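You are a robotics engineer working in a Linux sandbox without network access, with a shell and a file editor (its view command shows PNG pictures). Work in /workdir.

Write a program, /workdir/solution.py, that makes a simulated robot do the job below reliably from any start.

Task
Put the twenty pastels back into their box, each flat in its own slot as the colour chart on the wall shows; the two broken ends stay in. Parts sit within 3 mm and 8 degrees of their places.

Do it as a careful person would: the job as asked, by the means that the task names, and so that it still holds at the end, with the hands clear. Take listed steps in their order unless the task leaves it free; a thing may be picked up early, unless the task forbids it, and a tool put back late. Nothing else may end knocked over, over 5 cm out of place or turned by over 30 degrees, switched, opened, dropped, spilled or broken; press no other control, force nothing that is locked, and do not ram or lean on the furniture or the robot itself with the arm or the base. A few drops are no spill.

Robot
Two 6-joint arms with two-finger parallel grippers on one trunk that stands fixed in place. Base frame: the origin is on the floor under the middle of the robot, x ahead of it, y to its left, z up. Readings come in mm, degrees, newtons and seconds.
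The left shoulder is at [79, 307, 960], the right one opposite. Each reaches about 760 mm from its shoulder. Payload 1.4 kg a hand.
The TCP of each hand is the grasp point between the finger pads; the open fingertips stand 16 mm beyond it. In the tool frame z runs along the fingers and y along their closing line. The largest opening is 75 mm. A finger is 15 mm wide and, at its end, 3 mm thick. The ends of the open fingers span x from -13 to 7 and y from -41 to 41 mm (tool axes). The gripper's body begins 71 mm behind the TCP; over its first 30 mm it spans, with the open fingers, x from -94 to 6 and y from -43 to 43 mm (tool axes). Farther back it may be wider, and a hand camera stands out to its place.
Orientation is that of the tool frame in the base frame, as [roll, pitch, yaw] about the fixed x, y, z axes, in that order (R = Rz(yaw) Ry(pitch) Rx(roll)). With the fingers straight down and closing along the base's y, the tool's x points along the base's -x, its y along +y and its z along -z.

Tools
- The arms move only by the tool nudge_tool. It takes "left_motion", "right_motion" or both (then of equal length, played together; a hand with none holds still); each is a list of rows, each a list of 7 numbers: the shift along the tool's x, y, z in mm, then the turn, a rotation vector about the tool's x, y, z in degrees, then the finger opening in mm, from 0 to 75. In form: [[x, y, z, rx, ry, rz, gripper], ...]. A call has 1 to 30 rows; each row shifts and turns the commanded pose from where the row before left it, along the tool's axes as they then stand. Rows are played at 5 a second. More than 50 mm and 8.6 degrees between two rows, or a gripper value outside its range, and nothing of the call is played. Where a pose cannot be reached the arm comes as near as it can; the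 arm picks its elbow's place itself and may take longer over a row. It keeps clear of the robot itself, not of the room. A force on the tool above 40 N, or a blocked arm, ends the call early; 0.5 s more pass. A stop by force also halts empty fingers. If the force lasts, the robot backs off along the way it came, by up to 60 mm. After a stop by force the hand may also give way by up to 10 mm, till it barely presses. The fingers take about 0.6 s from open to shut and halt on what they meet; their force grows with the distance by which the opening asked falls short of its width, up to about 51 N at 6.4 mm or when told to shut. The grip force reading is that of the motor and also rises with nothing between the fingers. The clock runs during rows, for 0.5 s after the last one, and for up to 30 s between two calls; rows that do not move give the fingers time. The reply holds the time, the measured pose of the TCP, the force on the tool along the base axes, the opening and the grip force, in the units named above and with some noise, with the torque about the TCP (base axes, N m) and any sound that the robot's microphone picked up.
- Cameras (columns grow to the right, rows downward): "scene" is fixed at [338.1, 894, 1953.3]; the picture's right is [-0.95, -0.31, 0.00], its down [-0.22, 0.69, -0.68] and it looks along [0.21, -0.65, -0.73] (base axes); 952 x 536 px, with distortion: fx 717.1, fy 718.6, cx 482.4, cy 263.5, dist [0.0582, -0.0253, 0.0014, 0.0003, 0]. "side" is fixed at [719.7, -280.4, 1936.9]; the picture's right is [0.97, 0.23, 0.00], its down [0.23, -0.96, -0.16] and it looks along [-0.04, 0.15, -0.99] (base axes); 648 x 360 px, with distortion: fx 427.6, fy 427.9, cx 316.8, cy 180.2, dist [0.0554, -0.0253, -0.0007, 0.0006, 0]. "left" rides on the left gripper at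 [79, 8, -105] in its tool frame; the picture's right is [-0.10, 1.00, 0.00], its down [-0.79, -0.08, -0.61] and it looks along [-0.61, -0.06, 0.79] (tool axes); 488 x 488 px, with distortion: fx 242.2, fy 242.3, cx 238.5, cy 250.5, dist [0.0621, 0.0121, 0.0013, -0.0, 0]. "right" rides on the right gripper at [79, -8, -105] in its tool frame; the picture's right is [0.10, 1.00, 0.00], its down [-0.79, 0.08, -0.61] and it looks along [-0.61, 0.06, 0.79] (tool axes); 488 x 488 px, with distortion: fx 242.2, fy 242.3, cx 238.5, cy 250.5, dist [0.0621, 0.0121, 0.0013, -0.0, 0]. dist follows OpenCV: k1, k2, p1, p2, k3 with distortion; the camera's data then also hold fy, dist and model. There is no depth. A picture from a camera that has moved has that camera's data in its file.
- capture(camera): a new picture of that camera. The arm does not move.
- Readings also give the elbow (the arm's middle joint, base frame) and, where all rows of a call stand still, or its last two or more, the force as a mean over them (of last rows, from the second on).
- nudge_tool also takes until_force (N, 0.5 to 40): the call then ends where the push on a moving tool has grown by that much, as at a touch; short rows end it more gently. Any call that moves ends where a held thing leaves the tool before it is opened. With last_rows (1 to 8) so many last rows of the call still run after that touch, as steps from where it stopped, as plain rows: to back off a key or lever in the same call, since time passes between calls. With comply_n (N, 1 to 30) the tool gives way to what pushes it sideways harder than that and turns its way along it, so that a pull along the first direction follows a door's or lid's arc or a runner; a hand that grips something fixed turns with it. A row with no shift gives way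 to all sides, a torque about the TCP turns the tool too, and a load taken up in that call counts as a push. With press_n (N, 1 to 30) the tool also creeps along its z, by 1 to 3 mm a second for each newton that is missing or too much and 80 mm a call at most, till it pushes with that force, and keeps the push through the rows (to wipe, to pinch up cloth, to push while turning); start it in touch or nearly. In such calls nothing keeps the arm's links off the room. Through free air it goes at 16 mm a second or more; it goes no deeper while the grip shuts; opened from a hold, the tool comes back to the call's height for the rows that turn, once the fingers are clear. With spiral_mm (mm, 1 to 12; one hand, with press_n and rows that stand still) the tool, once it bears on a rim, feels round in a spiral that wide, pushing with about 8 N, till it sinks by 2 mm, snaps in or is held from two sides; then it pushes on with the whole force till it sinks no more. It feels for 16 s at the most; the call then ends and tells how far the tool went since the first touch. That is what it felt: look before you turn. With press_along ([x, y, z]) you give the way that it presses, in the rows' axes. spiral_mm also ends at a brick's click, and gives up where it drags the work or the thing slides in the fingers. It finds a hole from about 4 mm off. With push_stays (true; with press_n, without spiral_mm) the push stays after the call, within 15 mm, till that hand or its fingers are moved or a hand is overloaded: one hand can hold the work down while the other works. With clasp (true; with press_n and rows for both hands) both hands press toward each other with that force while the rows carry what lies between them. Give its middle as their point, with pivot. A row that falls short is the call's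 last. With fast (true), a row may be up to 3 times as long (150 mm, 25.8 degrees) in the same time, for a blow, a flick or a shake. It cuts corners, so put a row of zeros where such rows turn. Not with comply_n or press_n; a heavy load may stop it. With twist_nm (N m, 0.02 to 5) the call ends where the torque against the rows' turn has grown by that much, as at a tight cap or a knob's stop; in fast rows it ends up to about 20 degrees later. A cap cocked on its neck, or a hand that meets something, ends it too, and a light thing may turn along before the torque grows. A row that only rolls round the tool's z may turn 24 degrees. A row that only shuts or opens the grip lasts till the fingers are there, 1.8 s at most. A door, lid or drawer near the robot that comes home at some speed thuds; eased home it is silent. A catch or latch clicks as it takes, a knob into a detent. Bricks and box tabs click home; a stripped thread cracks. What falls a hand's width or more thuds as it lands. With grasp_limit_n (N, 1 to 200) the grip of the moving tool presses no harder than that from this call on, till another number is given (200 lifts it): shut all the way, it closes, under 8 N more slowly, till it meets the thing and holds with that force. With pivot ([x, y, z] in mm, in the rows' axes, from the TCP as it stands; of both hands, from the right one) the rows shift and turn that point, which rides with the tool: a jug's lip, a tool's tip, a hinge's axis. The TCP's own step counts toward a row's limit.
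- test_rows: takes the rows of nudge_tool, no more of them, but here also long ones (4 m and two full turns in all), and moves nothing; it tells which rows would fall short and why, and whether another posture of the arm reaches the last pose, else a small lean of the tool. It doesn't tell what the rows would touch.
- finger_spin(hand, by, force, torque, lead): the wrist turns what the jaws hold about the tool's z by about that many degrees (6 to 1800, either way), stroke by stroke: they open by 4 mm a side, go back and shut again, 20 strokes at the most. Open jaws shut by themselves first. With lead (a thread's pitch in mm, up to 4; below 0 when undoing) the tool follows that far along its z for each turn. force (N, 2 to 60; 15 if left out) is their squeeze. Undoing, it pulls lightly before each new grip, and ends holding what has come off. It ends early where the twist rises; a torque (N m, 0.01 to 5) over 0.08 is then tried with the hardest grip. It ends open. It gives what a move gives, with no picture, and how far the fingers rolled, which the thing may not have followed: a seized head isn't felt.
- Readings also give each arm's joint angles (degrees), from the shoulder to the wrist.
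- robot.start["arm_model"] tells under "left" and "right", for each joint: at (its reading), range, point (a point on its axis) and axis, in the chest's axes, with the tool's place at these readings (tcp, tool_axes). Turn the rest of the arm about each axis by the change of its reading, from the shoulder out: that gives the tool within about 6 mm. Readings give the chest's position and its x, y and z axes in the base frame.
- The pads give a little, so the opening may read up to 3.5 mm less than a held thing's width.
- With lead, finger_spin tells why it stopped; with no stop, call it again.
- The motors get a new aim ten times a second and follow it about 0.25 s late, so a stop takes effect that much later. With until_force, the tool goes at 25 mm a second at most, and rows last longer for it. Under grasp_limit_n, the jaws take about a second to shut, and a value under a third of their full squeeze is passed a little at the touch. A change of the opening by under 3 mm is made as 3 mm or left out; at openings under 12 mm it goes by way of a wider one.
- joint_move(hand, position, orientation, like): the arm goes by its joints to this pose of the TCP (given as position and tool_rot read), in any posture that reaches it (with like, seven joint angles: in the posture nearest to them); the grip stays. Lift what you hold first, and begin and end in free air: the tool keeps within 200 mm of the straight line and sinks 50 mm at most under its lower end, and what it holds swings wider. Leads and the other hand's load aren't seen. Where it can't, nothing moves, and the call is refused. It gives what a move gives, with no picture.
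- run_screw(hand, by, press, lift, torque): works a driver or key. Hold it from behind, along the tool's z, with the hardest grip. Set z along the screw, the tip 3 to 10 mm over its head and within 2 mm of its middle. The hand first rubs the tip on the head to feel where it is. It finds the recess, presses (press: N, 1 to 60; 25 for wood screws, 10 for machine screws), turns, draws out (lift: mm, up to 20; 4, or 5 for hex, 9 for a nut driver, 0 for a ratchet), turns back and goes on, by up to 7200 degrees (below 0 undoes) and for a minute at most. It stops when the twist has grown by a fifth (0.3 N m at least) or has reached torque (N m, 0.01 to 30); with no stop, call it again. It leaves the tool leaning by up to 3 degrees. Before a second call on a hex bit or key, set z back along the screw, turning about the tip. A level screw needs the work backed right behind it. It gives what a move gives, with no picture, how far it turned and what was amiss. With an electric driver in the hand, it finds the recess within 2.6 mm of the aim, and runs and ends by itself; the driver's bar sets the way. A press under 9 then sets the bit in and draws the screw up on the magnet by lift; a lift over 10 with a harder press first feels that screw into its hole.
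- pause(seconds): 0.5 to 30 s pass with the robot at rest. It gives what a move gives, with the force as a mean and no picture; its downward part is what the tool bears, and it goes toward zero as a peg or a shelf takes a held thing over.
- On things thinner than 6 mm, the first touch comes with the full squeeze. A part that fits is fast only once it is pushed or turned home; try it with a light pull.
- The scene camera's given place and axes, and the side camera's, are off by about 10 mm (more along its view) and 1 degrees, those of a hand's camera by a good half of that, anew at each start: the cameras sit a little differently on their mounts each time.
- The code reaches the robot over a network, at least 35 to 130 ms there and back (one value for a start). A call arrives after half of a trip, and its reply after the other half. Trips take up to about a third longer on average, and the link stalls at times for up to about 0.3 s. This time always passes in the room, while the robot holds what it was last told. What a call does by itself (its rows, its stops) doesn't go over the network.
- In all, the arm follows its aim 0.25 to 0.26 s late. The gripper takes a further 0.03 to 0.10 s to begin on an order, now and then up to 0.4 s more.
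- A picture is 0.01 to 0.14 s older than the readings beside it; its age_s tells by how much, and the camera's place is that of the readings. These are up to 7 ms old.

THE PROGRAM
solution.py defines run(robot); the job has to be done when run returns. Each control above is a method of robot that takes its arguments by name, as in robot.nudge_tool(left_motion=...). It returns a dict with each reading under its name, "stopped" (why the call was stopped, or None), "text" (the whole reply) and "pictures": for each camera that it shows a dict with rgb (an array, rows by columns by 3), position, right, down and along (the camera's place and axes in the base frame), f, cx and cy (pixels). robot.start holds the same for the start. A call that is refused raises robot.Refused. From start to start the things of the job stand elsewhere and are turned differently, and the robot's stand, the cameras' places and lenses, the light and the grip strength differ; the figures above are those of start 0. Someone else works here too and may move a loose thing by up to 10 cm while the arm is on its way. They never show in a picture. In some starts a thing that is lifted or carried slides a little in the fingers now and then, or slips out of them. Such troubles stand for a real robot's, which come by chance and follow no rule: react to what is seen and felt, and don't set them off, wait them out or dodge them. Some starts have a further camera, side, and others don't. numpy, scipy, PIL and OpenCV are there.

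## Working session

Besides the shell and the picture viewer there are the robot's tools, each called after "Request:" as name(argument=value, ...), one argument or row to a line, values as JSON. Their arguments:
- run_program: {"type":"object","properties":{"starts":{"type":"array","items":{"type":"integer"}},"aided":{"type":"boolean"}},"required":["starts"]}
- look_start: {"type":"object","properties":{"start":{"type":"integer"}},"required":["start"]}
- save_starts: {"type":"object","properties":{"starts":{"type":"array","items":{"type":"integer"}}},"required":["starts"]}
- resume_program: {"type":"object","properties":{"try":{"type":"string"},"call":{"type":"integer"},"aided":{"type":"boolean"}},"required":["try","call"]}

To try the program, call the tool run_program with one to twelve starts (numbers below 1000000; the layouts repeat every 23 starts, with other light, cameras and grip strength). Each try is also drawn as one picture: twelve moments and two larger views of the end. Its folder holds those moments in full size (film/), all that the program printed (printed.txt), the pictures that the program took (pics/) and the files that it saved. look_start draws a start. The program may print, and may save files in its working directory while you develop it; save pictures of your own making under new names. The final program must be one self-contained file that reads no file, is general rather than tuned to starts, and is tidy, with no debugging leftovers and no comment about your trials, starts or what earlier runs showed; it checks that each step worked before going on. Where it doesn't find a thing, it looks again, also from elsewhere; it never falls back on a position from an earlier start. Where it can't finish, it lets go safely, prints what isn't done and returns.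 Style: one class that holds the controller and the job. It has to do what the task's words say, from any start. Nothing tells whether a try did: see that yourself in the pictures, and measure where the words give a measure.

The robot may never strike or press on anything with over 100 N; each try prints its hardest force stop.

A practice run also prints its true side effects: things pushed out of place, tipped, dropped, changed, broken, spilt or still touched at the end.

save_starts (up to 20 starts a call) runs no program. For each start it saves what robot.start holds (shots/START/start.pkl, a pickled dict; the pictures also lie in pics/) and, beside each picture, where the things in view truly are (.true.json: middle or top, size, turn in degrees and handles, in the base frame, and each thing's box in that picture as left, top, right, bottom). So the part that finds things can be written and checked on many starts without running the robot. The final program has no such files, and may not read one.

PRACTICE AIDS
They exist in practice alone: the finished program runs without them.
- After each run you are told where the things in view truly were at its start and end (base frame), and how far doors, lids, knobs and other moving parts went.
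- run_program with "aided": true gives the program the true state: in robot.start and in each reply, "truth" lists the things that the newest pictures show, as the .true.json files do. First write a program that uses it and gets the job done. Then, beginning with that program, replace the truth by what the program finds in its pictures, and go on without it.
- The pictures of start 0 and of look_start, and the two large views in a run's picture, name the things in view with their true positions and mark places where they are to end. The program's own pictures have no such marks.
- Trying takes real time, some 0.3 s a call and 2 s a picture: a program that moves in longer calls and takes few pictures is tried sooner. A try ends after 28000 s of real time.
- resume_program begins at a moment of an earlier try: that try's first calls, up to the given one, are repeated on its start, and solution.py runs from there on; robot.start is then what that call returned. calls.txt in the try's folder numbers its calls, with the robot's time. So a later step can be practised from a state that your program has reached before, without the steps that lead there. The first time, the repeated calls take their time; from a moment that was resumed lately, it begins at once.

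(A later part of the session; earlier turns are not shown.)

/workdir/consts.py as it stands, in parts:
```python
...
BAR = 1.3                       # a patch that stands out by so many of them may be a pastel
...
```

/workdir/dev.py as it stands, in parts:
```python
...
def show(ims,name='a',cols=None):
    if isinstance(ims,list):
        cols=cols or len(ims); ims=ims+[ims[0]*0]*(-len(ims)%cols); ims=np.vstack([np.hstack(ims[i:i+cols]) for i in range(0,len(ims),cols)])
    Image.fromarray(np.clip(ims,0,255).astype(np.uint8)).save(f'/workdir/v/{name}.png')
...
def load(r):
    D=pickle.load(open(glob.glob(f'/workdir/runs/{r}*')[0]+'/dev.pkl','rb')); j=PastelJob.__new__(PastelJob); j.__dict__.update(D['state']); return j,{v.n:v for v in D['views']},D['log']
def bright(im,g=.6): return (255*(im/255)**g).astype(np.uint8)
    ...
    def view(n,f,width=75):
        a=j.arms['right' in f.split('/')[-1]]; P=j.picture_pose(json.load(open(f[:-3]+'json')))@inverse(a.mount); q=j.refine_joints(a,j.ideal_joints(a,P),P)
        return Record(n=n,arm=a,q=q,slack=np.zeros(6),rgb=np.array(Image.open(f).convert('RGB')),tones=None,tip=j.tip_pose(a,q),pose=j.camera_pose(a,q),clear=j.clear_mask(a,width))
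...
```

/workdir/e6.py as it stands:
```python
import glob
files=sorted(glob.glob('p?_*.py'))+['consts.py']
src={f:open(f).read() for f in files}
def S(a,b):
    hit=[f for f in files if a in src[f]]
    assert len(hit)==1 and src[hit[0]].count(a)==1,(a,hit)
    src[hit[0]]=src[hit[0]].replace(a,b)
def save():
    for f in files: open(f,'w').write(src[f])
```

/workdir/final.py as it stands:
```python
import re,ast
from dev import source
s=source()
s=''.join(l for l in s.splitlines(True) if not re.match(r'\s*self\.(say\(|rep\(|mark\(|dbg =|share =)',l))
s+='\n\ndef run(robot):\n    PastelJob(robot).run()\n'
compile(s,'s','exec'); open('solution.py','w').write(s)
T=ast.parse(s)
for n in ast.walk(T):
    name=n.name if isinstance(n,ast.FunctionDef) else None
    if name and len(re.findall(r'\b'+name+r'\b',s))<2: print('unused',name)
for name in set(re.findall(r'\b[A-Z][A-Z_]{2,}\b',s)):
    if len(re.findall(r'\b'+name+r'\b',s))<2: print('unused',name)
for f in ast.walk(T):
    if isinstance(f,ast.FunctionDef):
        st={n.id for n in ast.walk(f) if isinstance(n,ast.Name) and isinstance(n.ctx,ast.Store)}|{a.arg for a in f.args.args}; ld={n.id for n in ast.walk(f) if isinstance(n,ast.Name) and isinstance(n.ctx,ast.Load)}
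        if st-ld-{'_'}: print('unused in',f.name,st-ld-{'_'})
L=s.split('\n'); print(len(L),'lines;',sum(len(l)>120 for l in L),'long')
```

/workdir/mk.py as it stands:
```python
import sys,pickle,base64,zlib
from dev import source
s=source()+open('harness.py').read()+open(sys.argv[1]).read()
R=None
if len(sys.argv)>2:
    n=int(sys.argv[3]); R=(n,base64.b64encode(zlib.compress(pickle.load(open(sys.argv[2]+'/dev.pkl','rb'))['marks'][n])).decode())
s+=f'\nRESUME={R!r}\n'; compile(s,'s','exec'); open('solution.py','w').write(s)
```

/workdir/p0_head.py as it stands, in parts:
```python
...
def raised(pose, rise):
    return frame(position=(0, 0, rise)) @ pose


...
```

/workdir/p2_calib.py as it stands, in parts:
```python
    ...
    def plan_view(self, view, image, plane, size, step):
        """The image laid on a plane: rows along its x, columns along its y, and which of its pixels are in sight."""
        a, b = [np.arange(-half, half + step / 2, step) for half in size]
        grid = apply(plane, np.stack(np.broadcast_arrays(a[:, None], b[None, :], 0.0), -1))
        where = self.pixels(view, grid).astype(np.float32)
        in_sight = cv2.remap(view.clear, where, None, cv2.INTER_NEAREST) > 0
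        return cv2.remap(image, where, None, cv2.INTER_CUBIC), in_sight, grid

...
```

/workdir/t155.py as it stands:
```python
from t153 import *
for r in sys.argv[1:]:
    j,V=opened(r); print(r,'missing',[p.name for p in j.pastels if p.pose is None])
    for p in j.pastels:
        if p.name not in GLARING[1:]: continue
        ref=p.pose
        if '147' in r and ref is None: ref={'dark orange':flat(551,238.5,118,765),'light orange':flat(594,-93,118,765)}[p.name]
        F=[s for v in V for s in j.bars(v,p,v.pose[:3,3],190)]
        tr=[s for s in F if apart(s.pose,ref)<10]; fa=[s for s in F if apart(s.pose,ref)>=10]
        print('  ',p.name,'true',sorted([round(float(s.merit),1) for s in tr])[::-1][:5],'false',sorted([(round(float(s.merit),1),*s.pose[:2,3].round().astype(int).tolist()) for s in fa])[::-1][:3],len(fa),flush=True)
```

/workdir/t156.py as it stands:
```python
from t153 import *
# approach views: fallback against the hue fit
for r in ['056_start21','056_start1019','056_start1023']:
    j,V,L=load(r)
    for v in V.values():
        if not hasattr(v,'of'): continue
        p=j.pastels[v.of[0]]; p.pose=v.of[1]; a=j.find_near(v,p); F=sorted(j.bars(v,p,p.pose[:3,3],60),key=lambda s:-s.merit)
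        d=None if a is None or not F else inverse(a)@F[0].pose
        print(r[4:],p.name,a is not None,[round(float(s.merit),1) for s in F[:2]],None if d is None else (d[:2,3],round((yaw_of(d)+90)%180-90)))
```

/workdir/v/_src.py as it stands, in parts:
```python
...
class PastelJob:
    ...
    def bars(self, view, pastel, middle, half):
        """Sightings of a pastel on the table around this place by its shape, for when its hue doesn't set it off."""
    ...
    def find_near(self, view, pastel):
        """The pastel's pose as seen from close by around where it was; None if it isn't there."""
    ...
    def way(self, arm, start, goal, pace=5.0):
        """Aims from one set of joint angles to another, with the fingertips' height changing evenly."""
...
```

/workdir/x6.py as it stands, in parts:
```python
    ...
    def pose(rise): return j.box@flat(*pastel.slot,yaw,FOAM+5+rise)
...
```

```bash
cd /workdir; cat > t157.py <<'E'
from t153 import *
ims=[]
for r in ['056_start21','056_start1019','056_start1023']:
    j,V,L=load(r)
    for v in V.values():
        if not hasattr(v,'of'): continue
        p=j.pastels[v.of[0]]; p.pose=v.of[1]; a=j.find_near(v,p)
        im,cl,g=j.plan_view(v,v.rgb,raised(a,5),(45,22),0.5); im=(im*(.4+.6*cl[...,None])).astype(np.uint8); way=v.pose[:3,3]-a[:3,3]
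        cv2.putText(im,f'{np.hypot(*way[:2])/way[2]:.2f}',(2,12),0,.4,(255,255,255),1); ims.append(im)
show(ims,'a',11)
E
python3 t157.py
```

```text
(no output)
```

View /workdir/v/a.png

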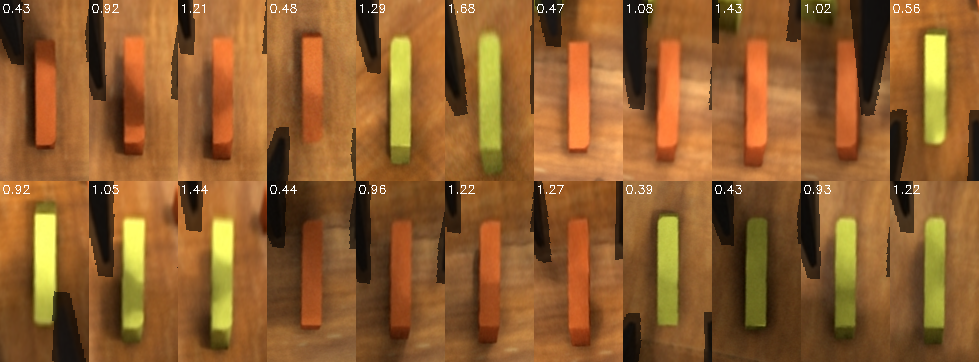

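```bash
cd /workdir; cat > e13.py <<'E'
from e6 import *
S("- top ** 2).sum(2)\n","- top ** 2) @ (1, 1, 0.15)\n")
S("< -1.2 * way[..., 2]))","< -1.7 * way[..., 2]))")
save()
E
python3 e13.py; (python3 t155.py 051_start147 056_start21 056_start1019 > v/o1.txt 2>&1 &  (python3 t156.py; python3 t155.py 050_start145) > v/o2.txt 2>&1; wait); cat v/o1.txt v/o2.txt
```

```text
051_start147 missing ['light orange', 'dark orange']
   light orange true [2.4, 1.2, -4.2] false [(2.0, 551, 31), (0.3, 507, 41), (0.3, 506, 28)] 245
   dark orange true [2.6, 2.6, 0.9, 0.8] false [(2.4, 551, 31), (1.7, 438, 155), (1.2, 470, 240)] 244
056_start21 missing []
   light orange true [4.5, 4.4, 4.3, 4.1, 3.8] false [(3.5, 525, -18), (0.7, 521, -14), (0.0, 525, -20)] 257
   dark orange true [5.1, 3.8, 3.8, 3.2, 0.4] false [(0.8, 427, -103), (0.8, 408, 2), (0.7, 610, -80)] 257
056_start1019 missing []
   light orange true [5.5, 4.8, 4.1, 2.4] false [(2.0, 441, 116), (-0.3, 461, -2), (-0.4, 643, -33)] 218
   dark orange true [5.3, 4.5, 4.4, 3.6, 2.3] false [(3.2, 441, 116), (0.8, 605, -34), (0.7, 626, -34)] 218
start21 dark orange True [3.7, 0.6] (array([  1.19,   1.17]), -1)
start21 dark orange True [1.8, 1.1] (array([ -0.16,  -0.07]), -1)
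start21 dark orange True [2.8, 0.5] (array([ -0.44,  -0.54]), -1)
start21 dark orange True [3.2, 0.4] (array([  0.51,   0.24]), -1)
start21 yellow True [6.4, -2.2] (array([  0.76,  -0.18]), -1)
start21 yellow True [1.2, -1.3] (array([ 16.04,   0.55]), 0)
start1019 dark orange True [2.0, 0.4] (array([  2.80,   0.69]), 0)
start1019 dark orange True [2.2, 1.0] (array([  0.98,   0.44]), -1)
start1019 dark orange True [2.3, 0.6] (array([  1.96,   0.17]), 0)
start1019 dark orange True [0.3, 0.1] (array([ 46.33,  23.12]), 71)
start1019 yellow True [5.8, -1.7] (array([  0.03,   0.23]), 1)
start1019 yellow True [-1.6, -1.7] (array([  0.71,  50.58]), 61)
start1019 yellow True [4.7, 1.4] (array([  1.29,   0.60]), 1)
start1019 yellow True [5.6, -2.0] (array([  1.63,   0.33]), 1)
start1023 dark orange True [2.6, 1.1] (array([  2.68,  -0.18]), 2)
start1023 dark orange True [3.9, 0.5] (array([  0.28,   0.52]), 2)
start1023 dark orange True [2.9, 0.7] (array([  0.64,   0.81]), 2)
start1023 dark orange True [1.2] (array([  2.19,   0.15]), -3)
start1023 yellow True [8.6, -1.7] (array([ -0.68,   0.64]), 1)
start1023 yellow True [7.7, -1.3] (array([  1.12,  -0.51]), 0)
start1023 yellow True [6.0, 1.3] (array([ -0.24,   0.37]), 0)
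start1023 yellow True [9.0, -1.5] (array([  0.08,   0.08]), 0)
050_start145 missing []
   light orange true [5.1, 4.0, 3.4, 1.8] false [(1.7, 440, 115), (0.6, 442, 45), (-0.5, 589, 134)] 180
   dark orange true [5.2, 4.7, 4.7, 4.3, 3.7] false [(5.2, 442, 45), (2.7, 440, 115), (0.9, 318, -352)] 180
```

```bash
cd /workdir; cat > e14.py <<'E'
from e6 import *
S('''    def bars(self, view, pastel, middle, half):
        """Sightings of a pastel on the table around this place by its shape, for when its hue doesn't set it off."""
        peaks, found = [], []
''','''    def bars(self, view, pastel, around):
        """Sightings of a pastel on the table by its shape, for when its hue doesn't set it off."""
        middle, half, slant = (view.pose[:3, 3], 190, 1.2) if around is None else (around, 60, 1.7)
        peaks, found = [], []
''')
S('''            way = grid - view.pose[:3, 3]
            peak = ((score == cv2.dilate(score, np.ones((15, 7)))) & (score > BAR)
                    & (np.hypot(way[..., 0], way[..., 1]) < -1.7 * way[..., 2]))
''','''            way = grid - view.pose[:3, 3]
            peak = ((score == cv2.dilate(score, np.ones((15, 7)))) & (score > BAR)
                    & (np.hypot(way[..., 0], way[..., 1]) < -slant * way[..., 2]))
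''')
S('''        found = [seen for view in views
                 for seen in self.bars(view, pastel, *((view.pose[:3, 3], 190) if around is None else (around, 60)))]
''','''        found = [seen for view in views for seen in self.bars(view, pastel, around)]
''')
save()
E
python3 e14.py; python3 final.py; cat x4.py; python3 mk.py x4.py
```

```text
unused __init__
unused ZYX
unused INTER_NEAREST
unused MORPH_OPEN
unused YXZ
unused RANSAC
unused MORPH_CLOSE
1730 lines; 0 long

def experiment(j): j.run()
```

Request:
run_program(
  starts=[147],
  aided=true,
)

```text
start 147: the program ran to its end; ended at 4604 s after 2300 calls; force stops 0; side effects: pastel box was pushed out of place; pastel ochre stub was pushed out of place; picture: runs/057_start147/film.png
truly, at the start (base frame, mm): black pastel middle [467.0, 229.0, 765.0], turned -158.0 degrees; dark grey pastel middle [453.0, -170.0, 765.0], turned -102.0 degrees; umber pastel middle [552.0, 43.0, 765.0], turned -4.0 degrees; navy blue pastel middle [467.0, 39.0, 765.0], turned -18.0 degrees; royal blue pastel middle [458.0, -84.0, 765.0], turned 135.0 degrees; sky blue pastel middle [400.0, -21.0, 765.0], turned -162.0 degrees; dark green pastel middle [533.0, 180.0, 765.0], turned 15.0 degrees; teal pastel middle [527.0, -343.0, 765.0], turned 160.0 degrees; light green pastel middle [525.0, -92.0, 765.0], turned -16.0 degrees; yellow pastel middle [604.0, 196.0, 765.0], turned 44.0 degrees; dark brown pastel middle [604.0, -388.0, 765.0], turned 25.0 degrees; sienna pastel middle [520.0, -200.0, 765.0], turned -126.0 degrees; violet pastel middle [511.0, 96.0, 765.0], turned -178.0 degrees; magenta pastel middle [398.0, 91.0, 765.0], turned 90.0 degrees; red pastel middle [560.0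, -255.0, 765.0], turned -164.0 degrees; dark orange pastel middle [547.0, 237.0, 765.0], turned 118.0 degrees
truly, at the end (base frame, mm): black pastel middle [467.0, 229.0, 765.0], turned -158.0 degrees; dark grey pastel middle [453.0, -170.0, 765.0], turned -102.0 degrees; umber pastel middle [459.0, 332.0, 765.0], turned 1.0 degrees; navy blue pastel middle [411.0, 207.0, 765.0], turned -59.0 degrees; royal blue pastel middle [465.0, -289.0, 765.0], turned 61.0 degrees; sky blue pastel middle [459.0, 285.0, 765.0], turned -179.0 degrees; dark green pastel middle [533.0, 180.0, 765.0], turned 15.0 degrees; teal pastel middle [527.0, -343.0, 765.0], turned 160.0 degrees; light green pastel middle [401.0, -165.0, 765.0], turned -89.0 degrees; yellow pastel middle [441.0, 393.0, 765.0], turned 62.0 degrees; dark brown pastel middle [604.0, -388.0, 765.0], turned 25.0 degrees; sienna pastel middle [520.0, -200.0, 765.0], turned -126.0 degrees; violet pastel middle [511.0, 96.0, 765.0], turned -178.0 degrees; magenta pastel middle [397.0, 91.0, 765.0], turned 91.0 degrees; red pastel middle [560.0, -255.0, 765.0], turned -164.0 degrees; dark orange pastel middle [547.0, 237.0, 765.0], turned 118.0 degrees
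 be seen
[2257 4511s] MISHAP the box is nowhere to be seen
Trying again: the box is nowhere to be seen
[2266 4530s] MISHAP the box is nowhere to be seen
Trying again: the box is nowhere to be seen
[2275 4549s] MISHAP the box is nowhere to be seen
Trying again: the box is nowhere to be seen
[2284 4567s] MISHAP the box is nowhere to be seen
Trying again: the box is nowhere to be seen
[2293 4586s] MISHAP the box is nowhere to be seen
Trying again: the box is nowhere to be seen
call limit
........................................................................................................................................................................................................
........................................................................................................................................................................................................
........................................................................................................................................................................................................
........................................................................................................................................................................................................
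........................................................................................................................................................................................................
........................................................................................................................................................................................................
........................................................................................................................................................................................................
........................................................................................................................................................................................................
........................................................................................................................................................................................................
........................................................................................................................................................................................................
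```

```bash
cd /workdir; grep -v "^\.\.\.\|settle\|primed\|grip \|lay " runs/057_start147/printed.txt | cut -c1-170 | head -60
```

```text
[76 98s] missing [] [730.27 -56.08] [440.27 -16.95]
[76 98s] FERRY light green right 180 14 0 [525.43 -94.54 765.00] [400.00 -164.00]
[95 159s] FERRY light orange right 0 0 -10 [593.40 -93.27 765.00] [448.00 -244.00]
[112 190s] FERRY royal blue right 0 0 0 [458.14 -86.15 765.00] [464.00 -292.00]
[127 218s] FERRY sky blue left 180 0 0 [401.04 -22.12 765.00] [464.00 284.00]
[147 254s] FERRY umber left 180 26 0 [553.97 40.00 765.00] [464.00 332.00]
[166 285s] FERRY navy blue left 180 14 0 [469.09 37.29 765.00] [416.00 204.00]
[189 325s] FERRY white right 0 0 -10 [558.17 -11.06 765.00] [448.00 -356.00]
[240 418s] confirm 0.97 [3.78 -1.79 -0.18]
[244 431s] pulled right [4.51 1.50 -2.29]
[250 438s] box off [-1.19 12.35 0.00] 1.19
[275 484s] INSERT white right -15 4
[279 491s] box [-0.65 -0.69] -0.24 0.26 0.98 drift [-1.83 11.65] 1.45
[279 491s] merit 33.49 60.50
[280 493s]    read off [1.01 0.70 -1.13] mid 22.48 rot [0.14 -0.46 0.02] w 9.70 11.20 b 0.35 
[281 493s] box [0.02 -0.27] -0.29 0.02 0.98 drift [-1.80 11.38] 1.47
[281 493s]    dip off [0.77 0.57 -1.18] mid 22.42 rot [0.11 -0.54 -0.10] w 9.70 11.20 b 0.35 
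[283 497s]    read off [0.35 0.52 -3.31] mid 20.32 rot [0.20 -0.47 0.30] w 9.70 10.80 b 0.35 
[284 497s] box [-0.53 -0.15] -0.07 -0.04 0.98 drift [-2.32 11.21] 1.43
[284 497s]    dip off [0.51 0.05 -3.63] mid 20.01 rot [0.21 -0.54 0.25] w 9.70 10.80 b 0.35 
[285 500s]    press off [0.19 -13.60 -5.04] mid 17.16 rot [-4.85 -0.22 0.22] w 9.70 10.50 b 0.35 
[285 500s] pressed 1.10
[292 511s] box [2.60 -7.84] 0.01 -1.24 0.96 drift [0.48 3.44] 0.19
[294 514s] box [-0.54 -0.92] -0.45 -0.10 0.96 drift [-0.06 2.51] 0.09
[294 514s] STATE white slanting [9.00 11.00 3.00] 
[295 516s]    shove from -0.07 13.40 0.64 right 20 
[299 523s] PAT white 14.28 0 
[303 528s] box [0.10 -7.98] 0.14 -3.62 0.96 drift [0.05 -5.47] -3.53
[305 531s] box [0.07 -0.69] -0.06 -0.03 0.95 drift [0.07 -6.17] -3.56
[305 531s] STATE white slanting [8.90 11.00 3.00] 
[308 536s] PAT white 18.91 3 
[312 542s] box [-0.35 0.96] -0.35 0.16 0.96 drift [-0.21 -5.18] -3.41
[312 542s] STATE white slanting [9.10 11.00 3.30] 
[313 544s]    shove from 2.37 15.45 4.24 right 20 
[318 552s] PAT white 20.45 6 
[322 557s] box [0.52 -1.95] -0.45 -0.98 0.95 drift [0.19 -7.16] -4.39
[322 557s] STATE white slanting [9.10 11.00 3.60] 
[322 557s] MISHAP the white pastel does not lie flat in its slot
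Trying again: the white pastel does not lie flat in its slot
[322 557s] FERRY white right 0 0 -10 [527.53 -48.70 780.21] [448.00 -356.00]
[325 562s] box [-0.20 -0.08] -0.79 0.03 0.98 drift [-0.03 -7.23] -4.35
[338 591s] FERRY yellow left 0 14 -10 [614.93 197.71 765.00] [448.00 396.00]
[373 654s] INSERT light green left 28 -13
[377 660s] MISHAP the box is not where it was
Trying again: the box is not where it was
[394 692s] MISHAP the box is nowhere to be seen
Trying again: the box is nowhere to be seen
[403 712s] MISHAP the box is nowhere to be seen
Trying again: the box is nowhere to be seen
[412 730s] MISHAP the box is nowhere to be seen
Trying again: the box is nowhere to be seen
[421 750s] MISHAP the box is nowhere to be seen
Trying again: the box is nowhere to be seen
[430 768s] MISHAP the box is nowhere to be seen
Trying again: the box is nowhere to be seen
[439 786s] MISHAP the box is nowhere to be seen
Trying again: the box is nowhere to be seen
[448 804s] MISHAP the box is nowhere to be seen
Trying again: the box is nowhere to be seen
[457 822s] MISHAP the box is nowhere to be seen
```

View /workdir/runs/057_start147/film.png

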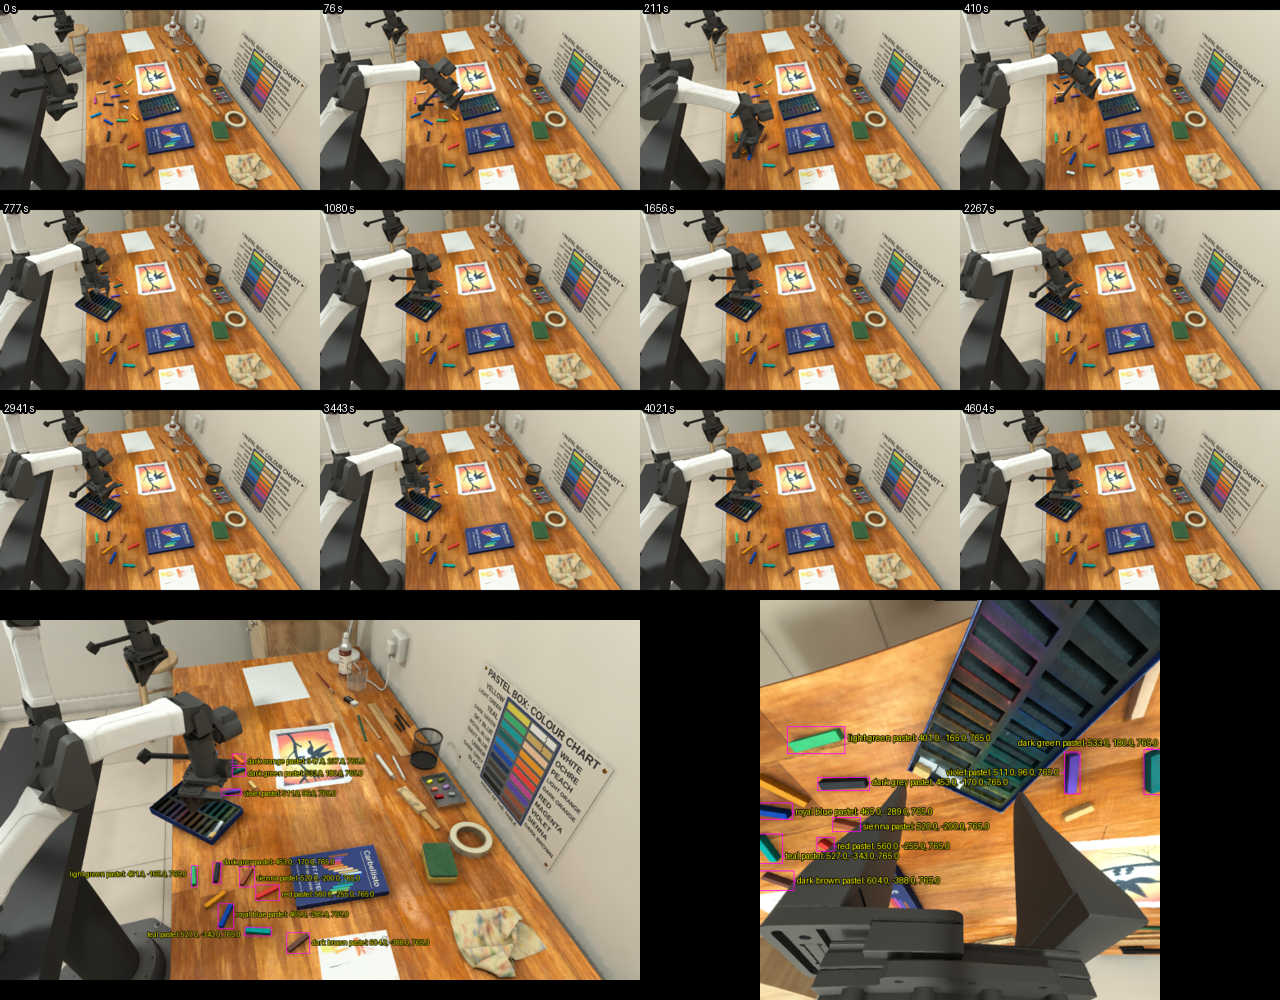

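```bash
cd /workdir; sed -n '/^\[322 /,/^\[377 /p' runs/057_start147/printed.txt | cut -c1-150 | head -30; cat > t158.py <<'E'
from dev import *
j,V,L=load(sys.argv[1]); a,b=int(sys.argv[2]),int(sys.argv[3]); ims=[]
for n in sorted(V):
    if a<=n<=b:
        im=bright(V[n].rgb,.7)[:400,44:444].copy(); cv2.putText(im,str(n),(4,18),0,.6,(255,255,255),2); ims.append(im)
show(ims[:12],'a',4)
E
python3 t158.py 057 281 390
```

```text
[322 557s] box [0.52 -1.95] -0.45 -0.98 0.95 drift [0.19 -7.16] -4.39
[322 557s] STATE white slanting [9.10 11.00 3.60] 
[322 557s] MISHAP the white pastel does not lie flat in its slot
Trying again: the white pastel does not lie flat in its slot
[322 557s] FERRY white right 0 0 -10 [527.53 -48.70 780.21] [448.00 -356.00]
[325 562s] box [-0.20 -0.08] -0.79 0.03 0.98 drift [-0.03 -7.23] -4.35
[328 568s] primed 3 20.70
[329 571s] settle [-1.85 -0.77 -3.26] [0.31 1.58 0.85 0.90 0.74 0.44]
[331 577s] grip 12.13 17.70 27.30
[335 588s] lay 15.32
[338 591s] FERRY yellow left 0 14 -10 [614.93 197.71 765.00] [448.00 396.00]
[347 608s] primed 4 28.80
[348 610s] settle [-3.99 0.21 -2.11] [0.29 1.23 0.94 1.23 0.51 0.53]
[350 614s] settle [1.15 -0.87 1.14] [0.29 1.24 0.96 1.19 0.51 0.50]
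[352 616s] grip 8.23 9.40 10.10
[356 624s] lay -1.24
[367 645s] primed 4 28.80
[368 647s] settle [0.03 -0.06 -1.30] [0.29 1.25 0.87 1.09 0.52 0.49]
[370 651s] settle [0.22 -0.54 0.23] [0.27 1.29 0.80 1.00 0.46 0.45]
[372 653s] grip 8.23 9.20 8.60
[373 654s] INSERT light green left 28 -13
[377 660s] MISHAP the box is not where it was
```

View /workdir/v/a.png

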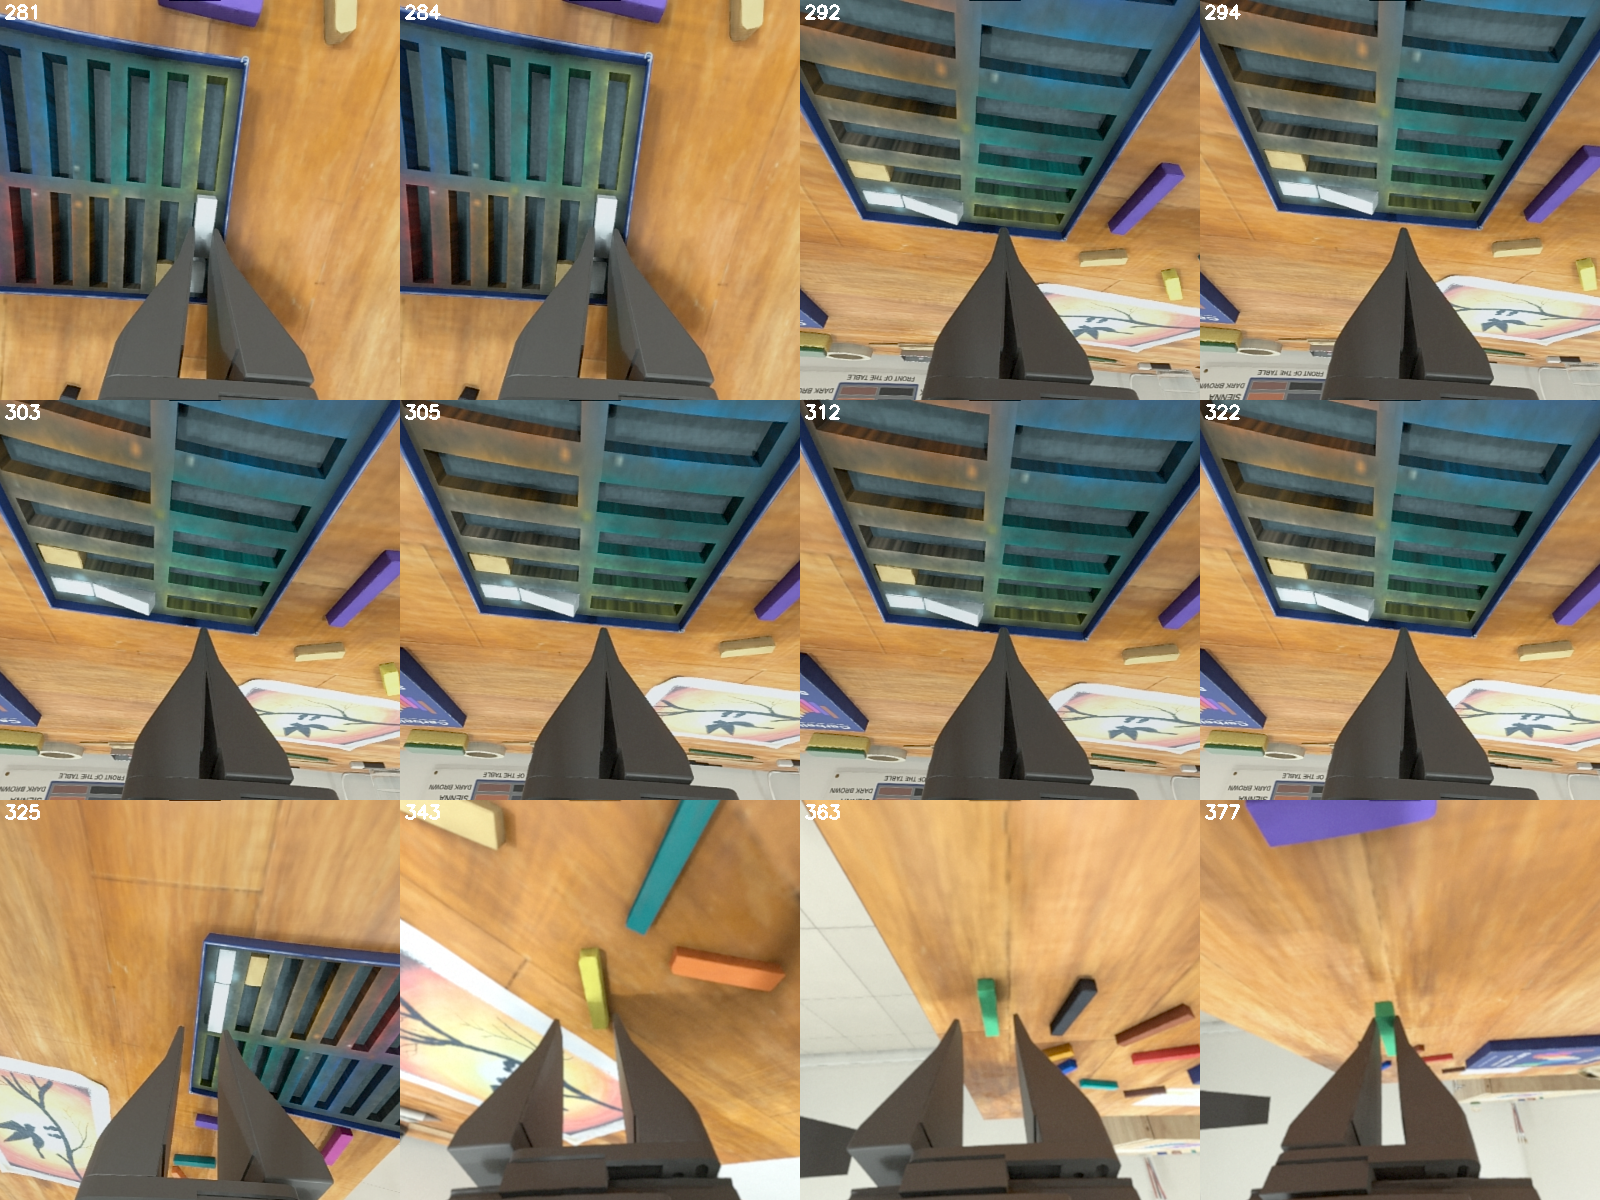

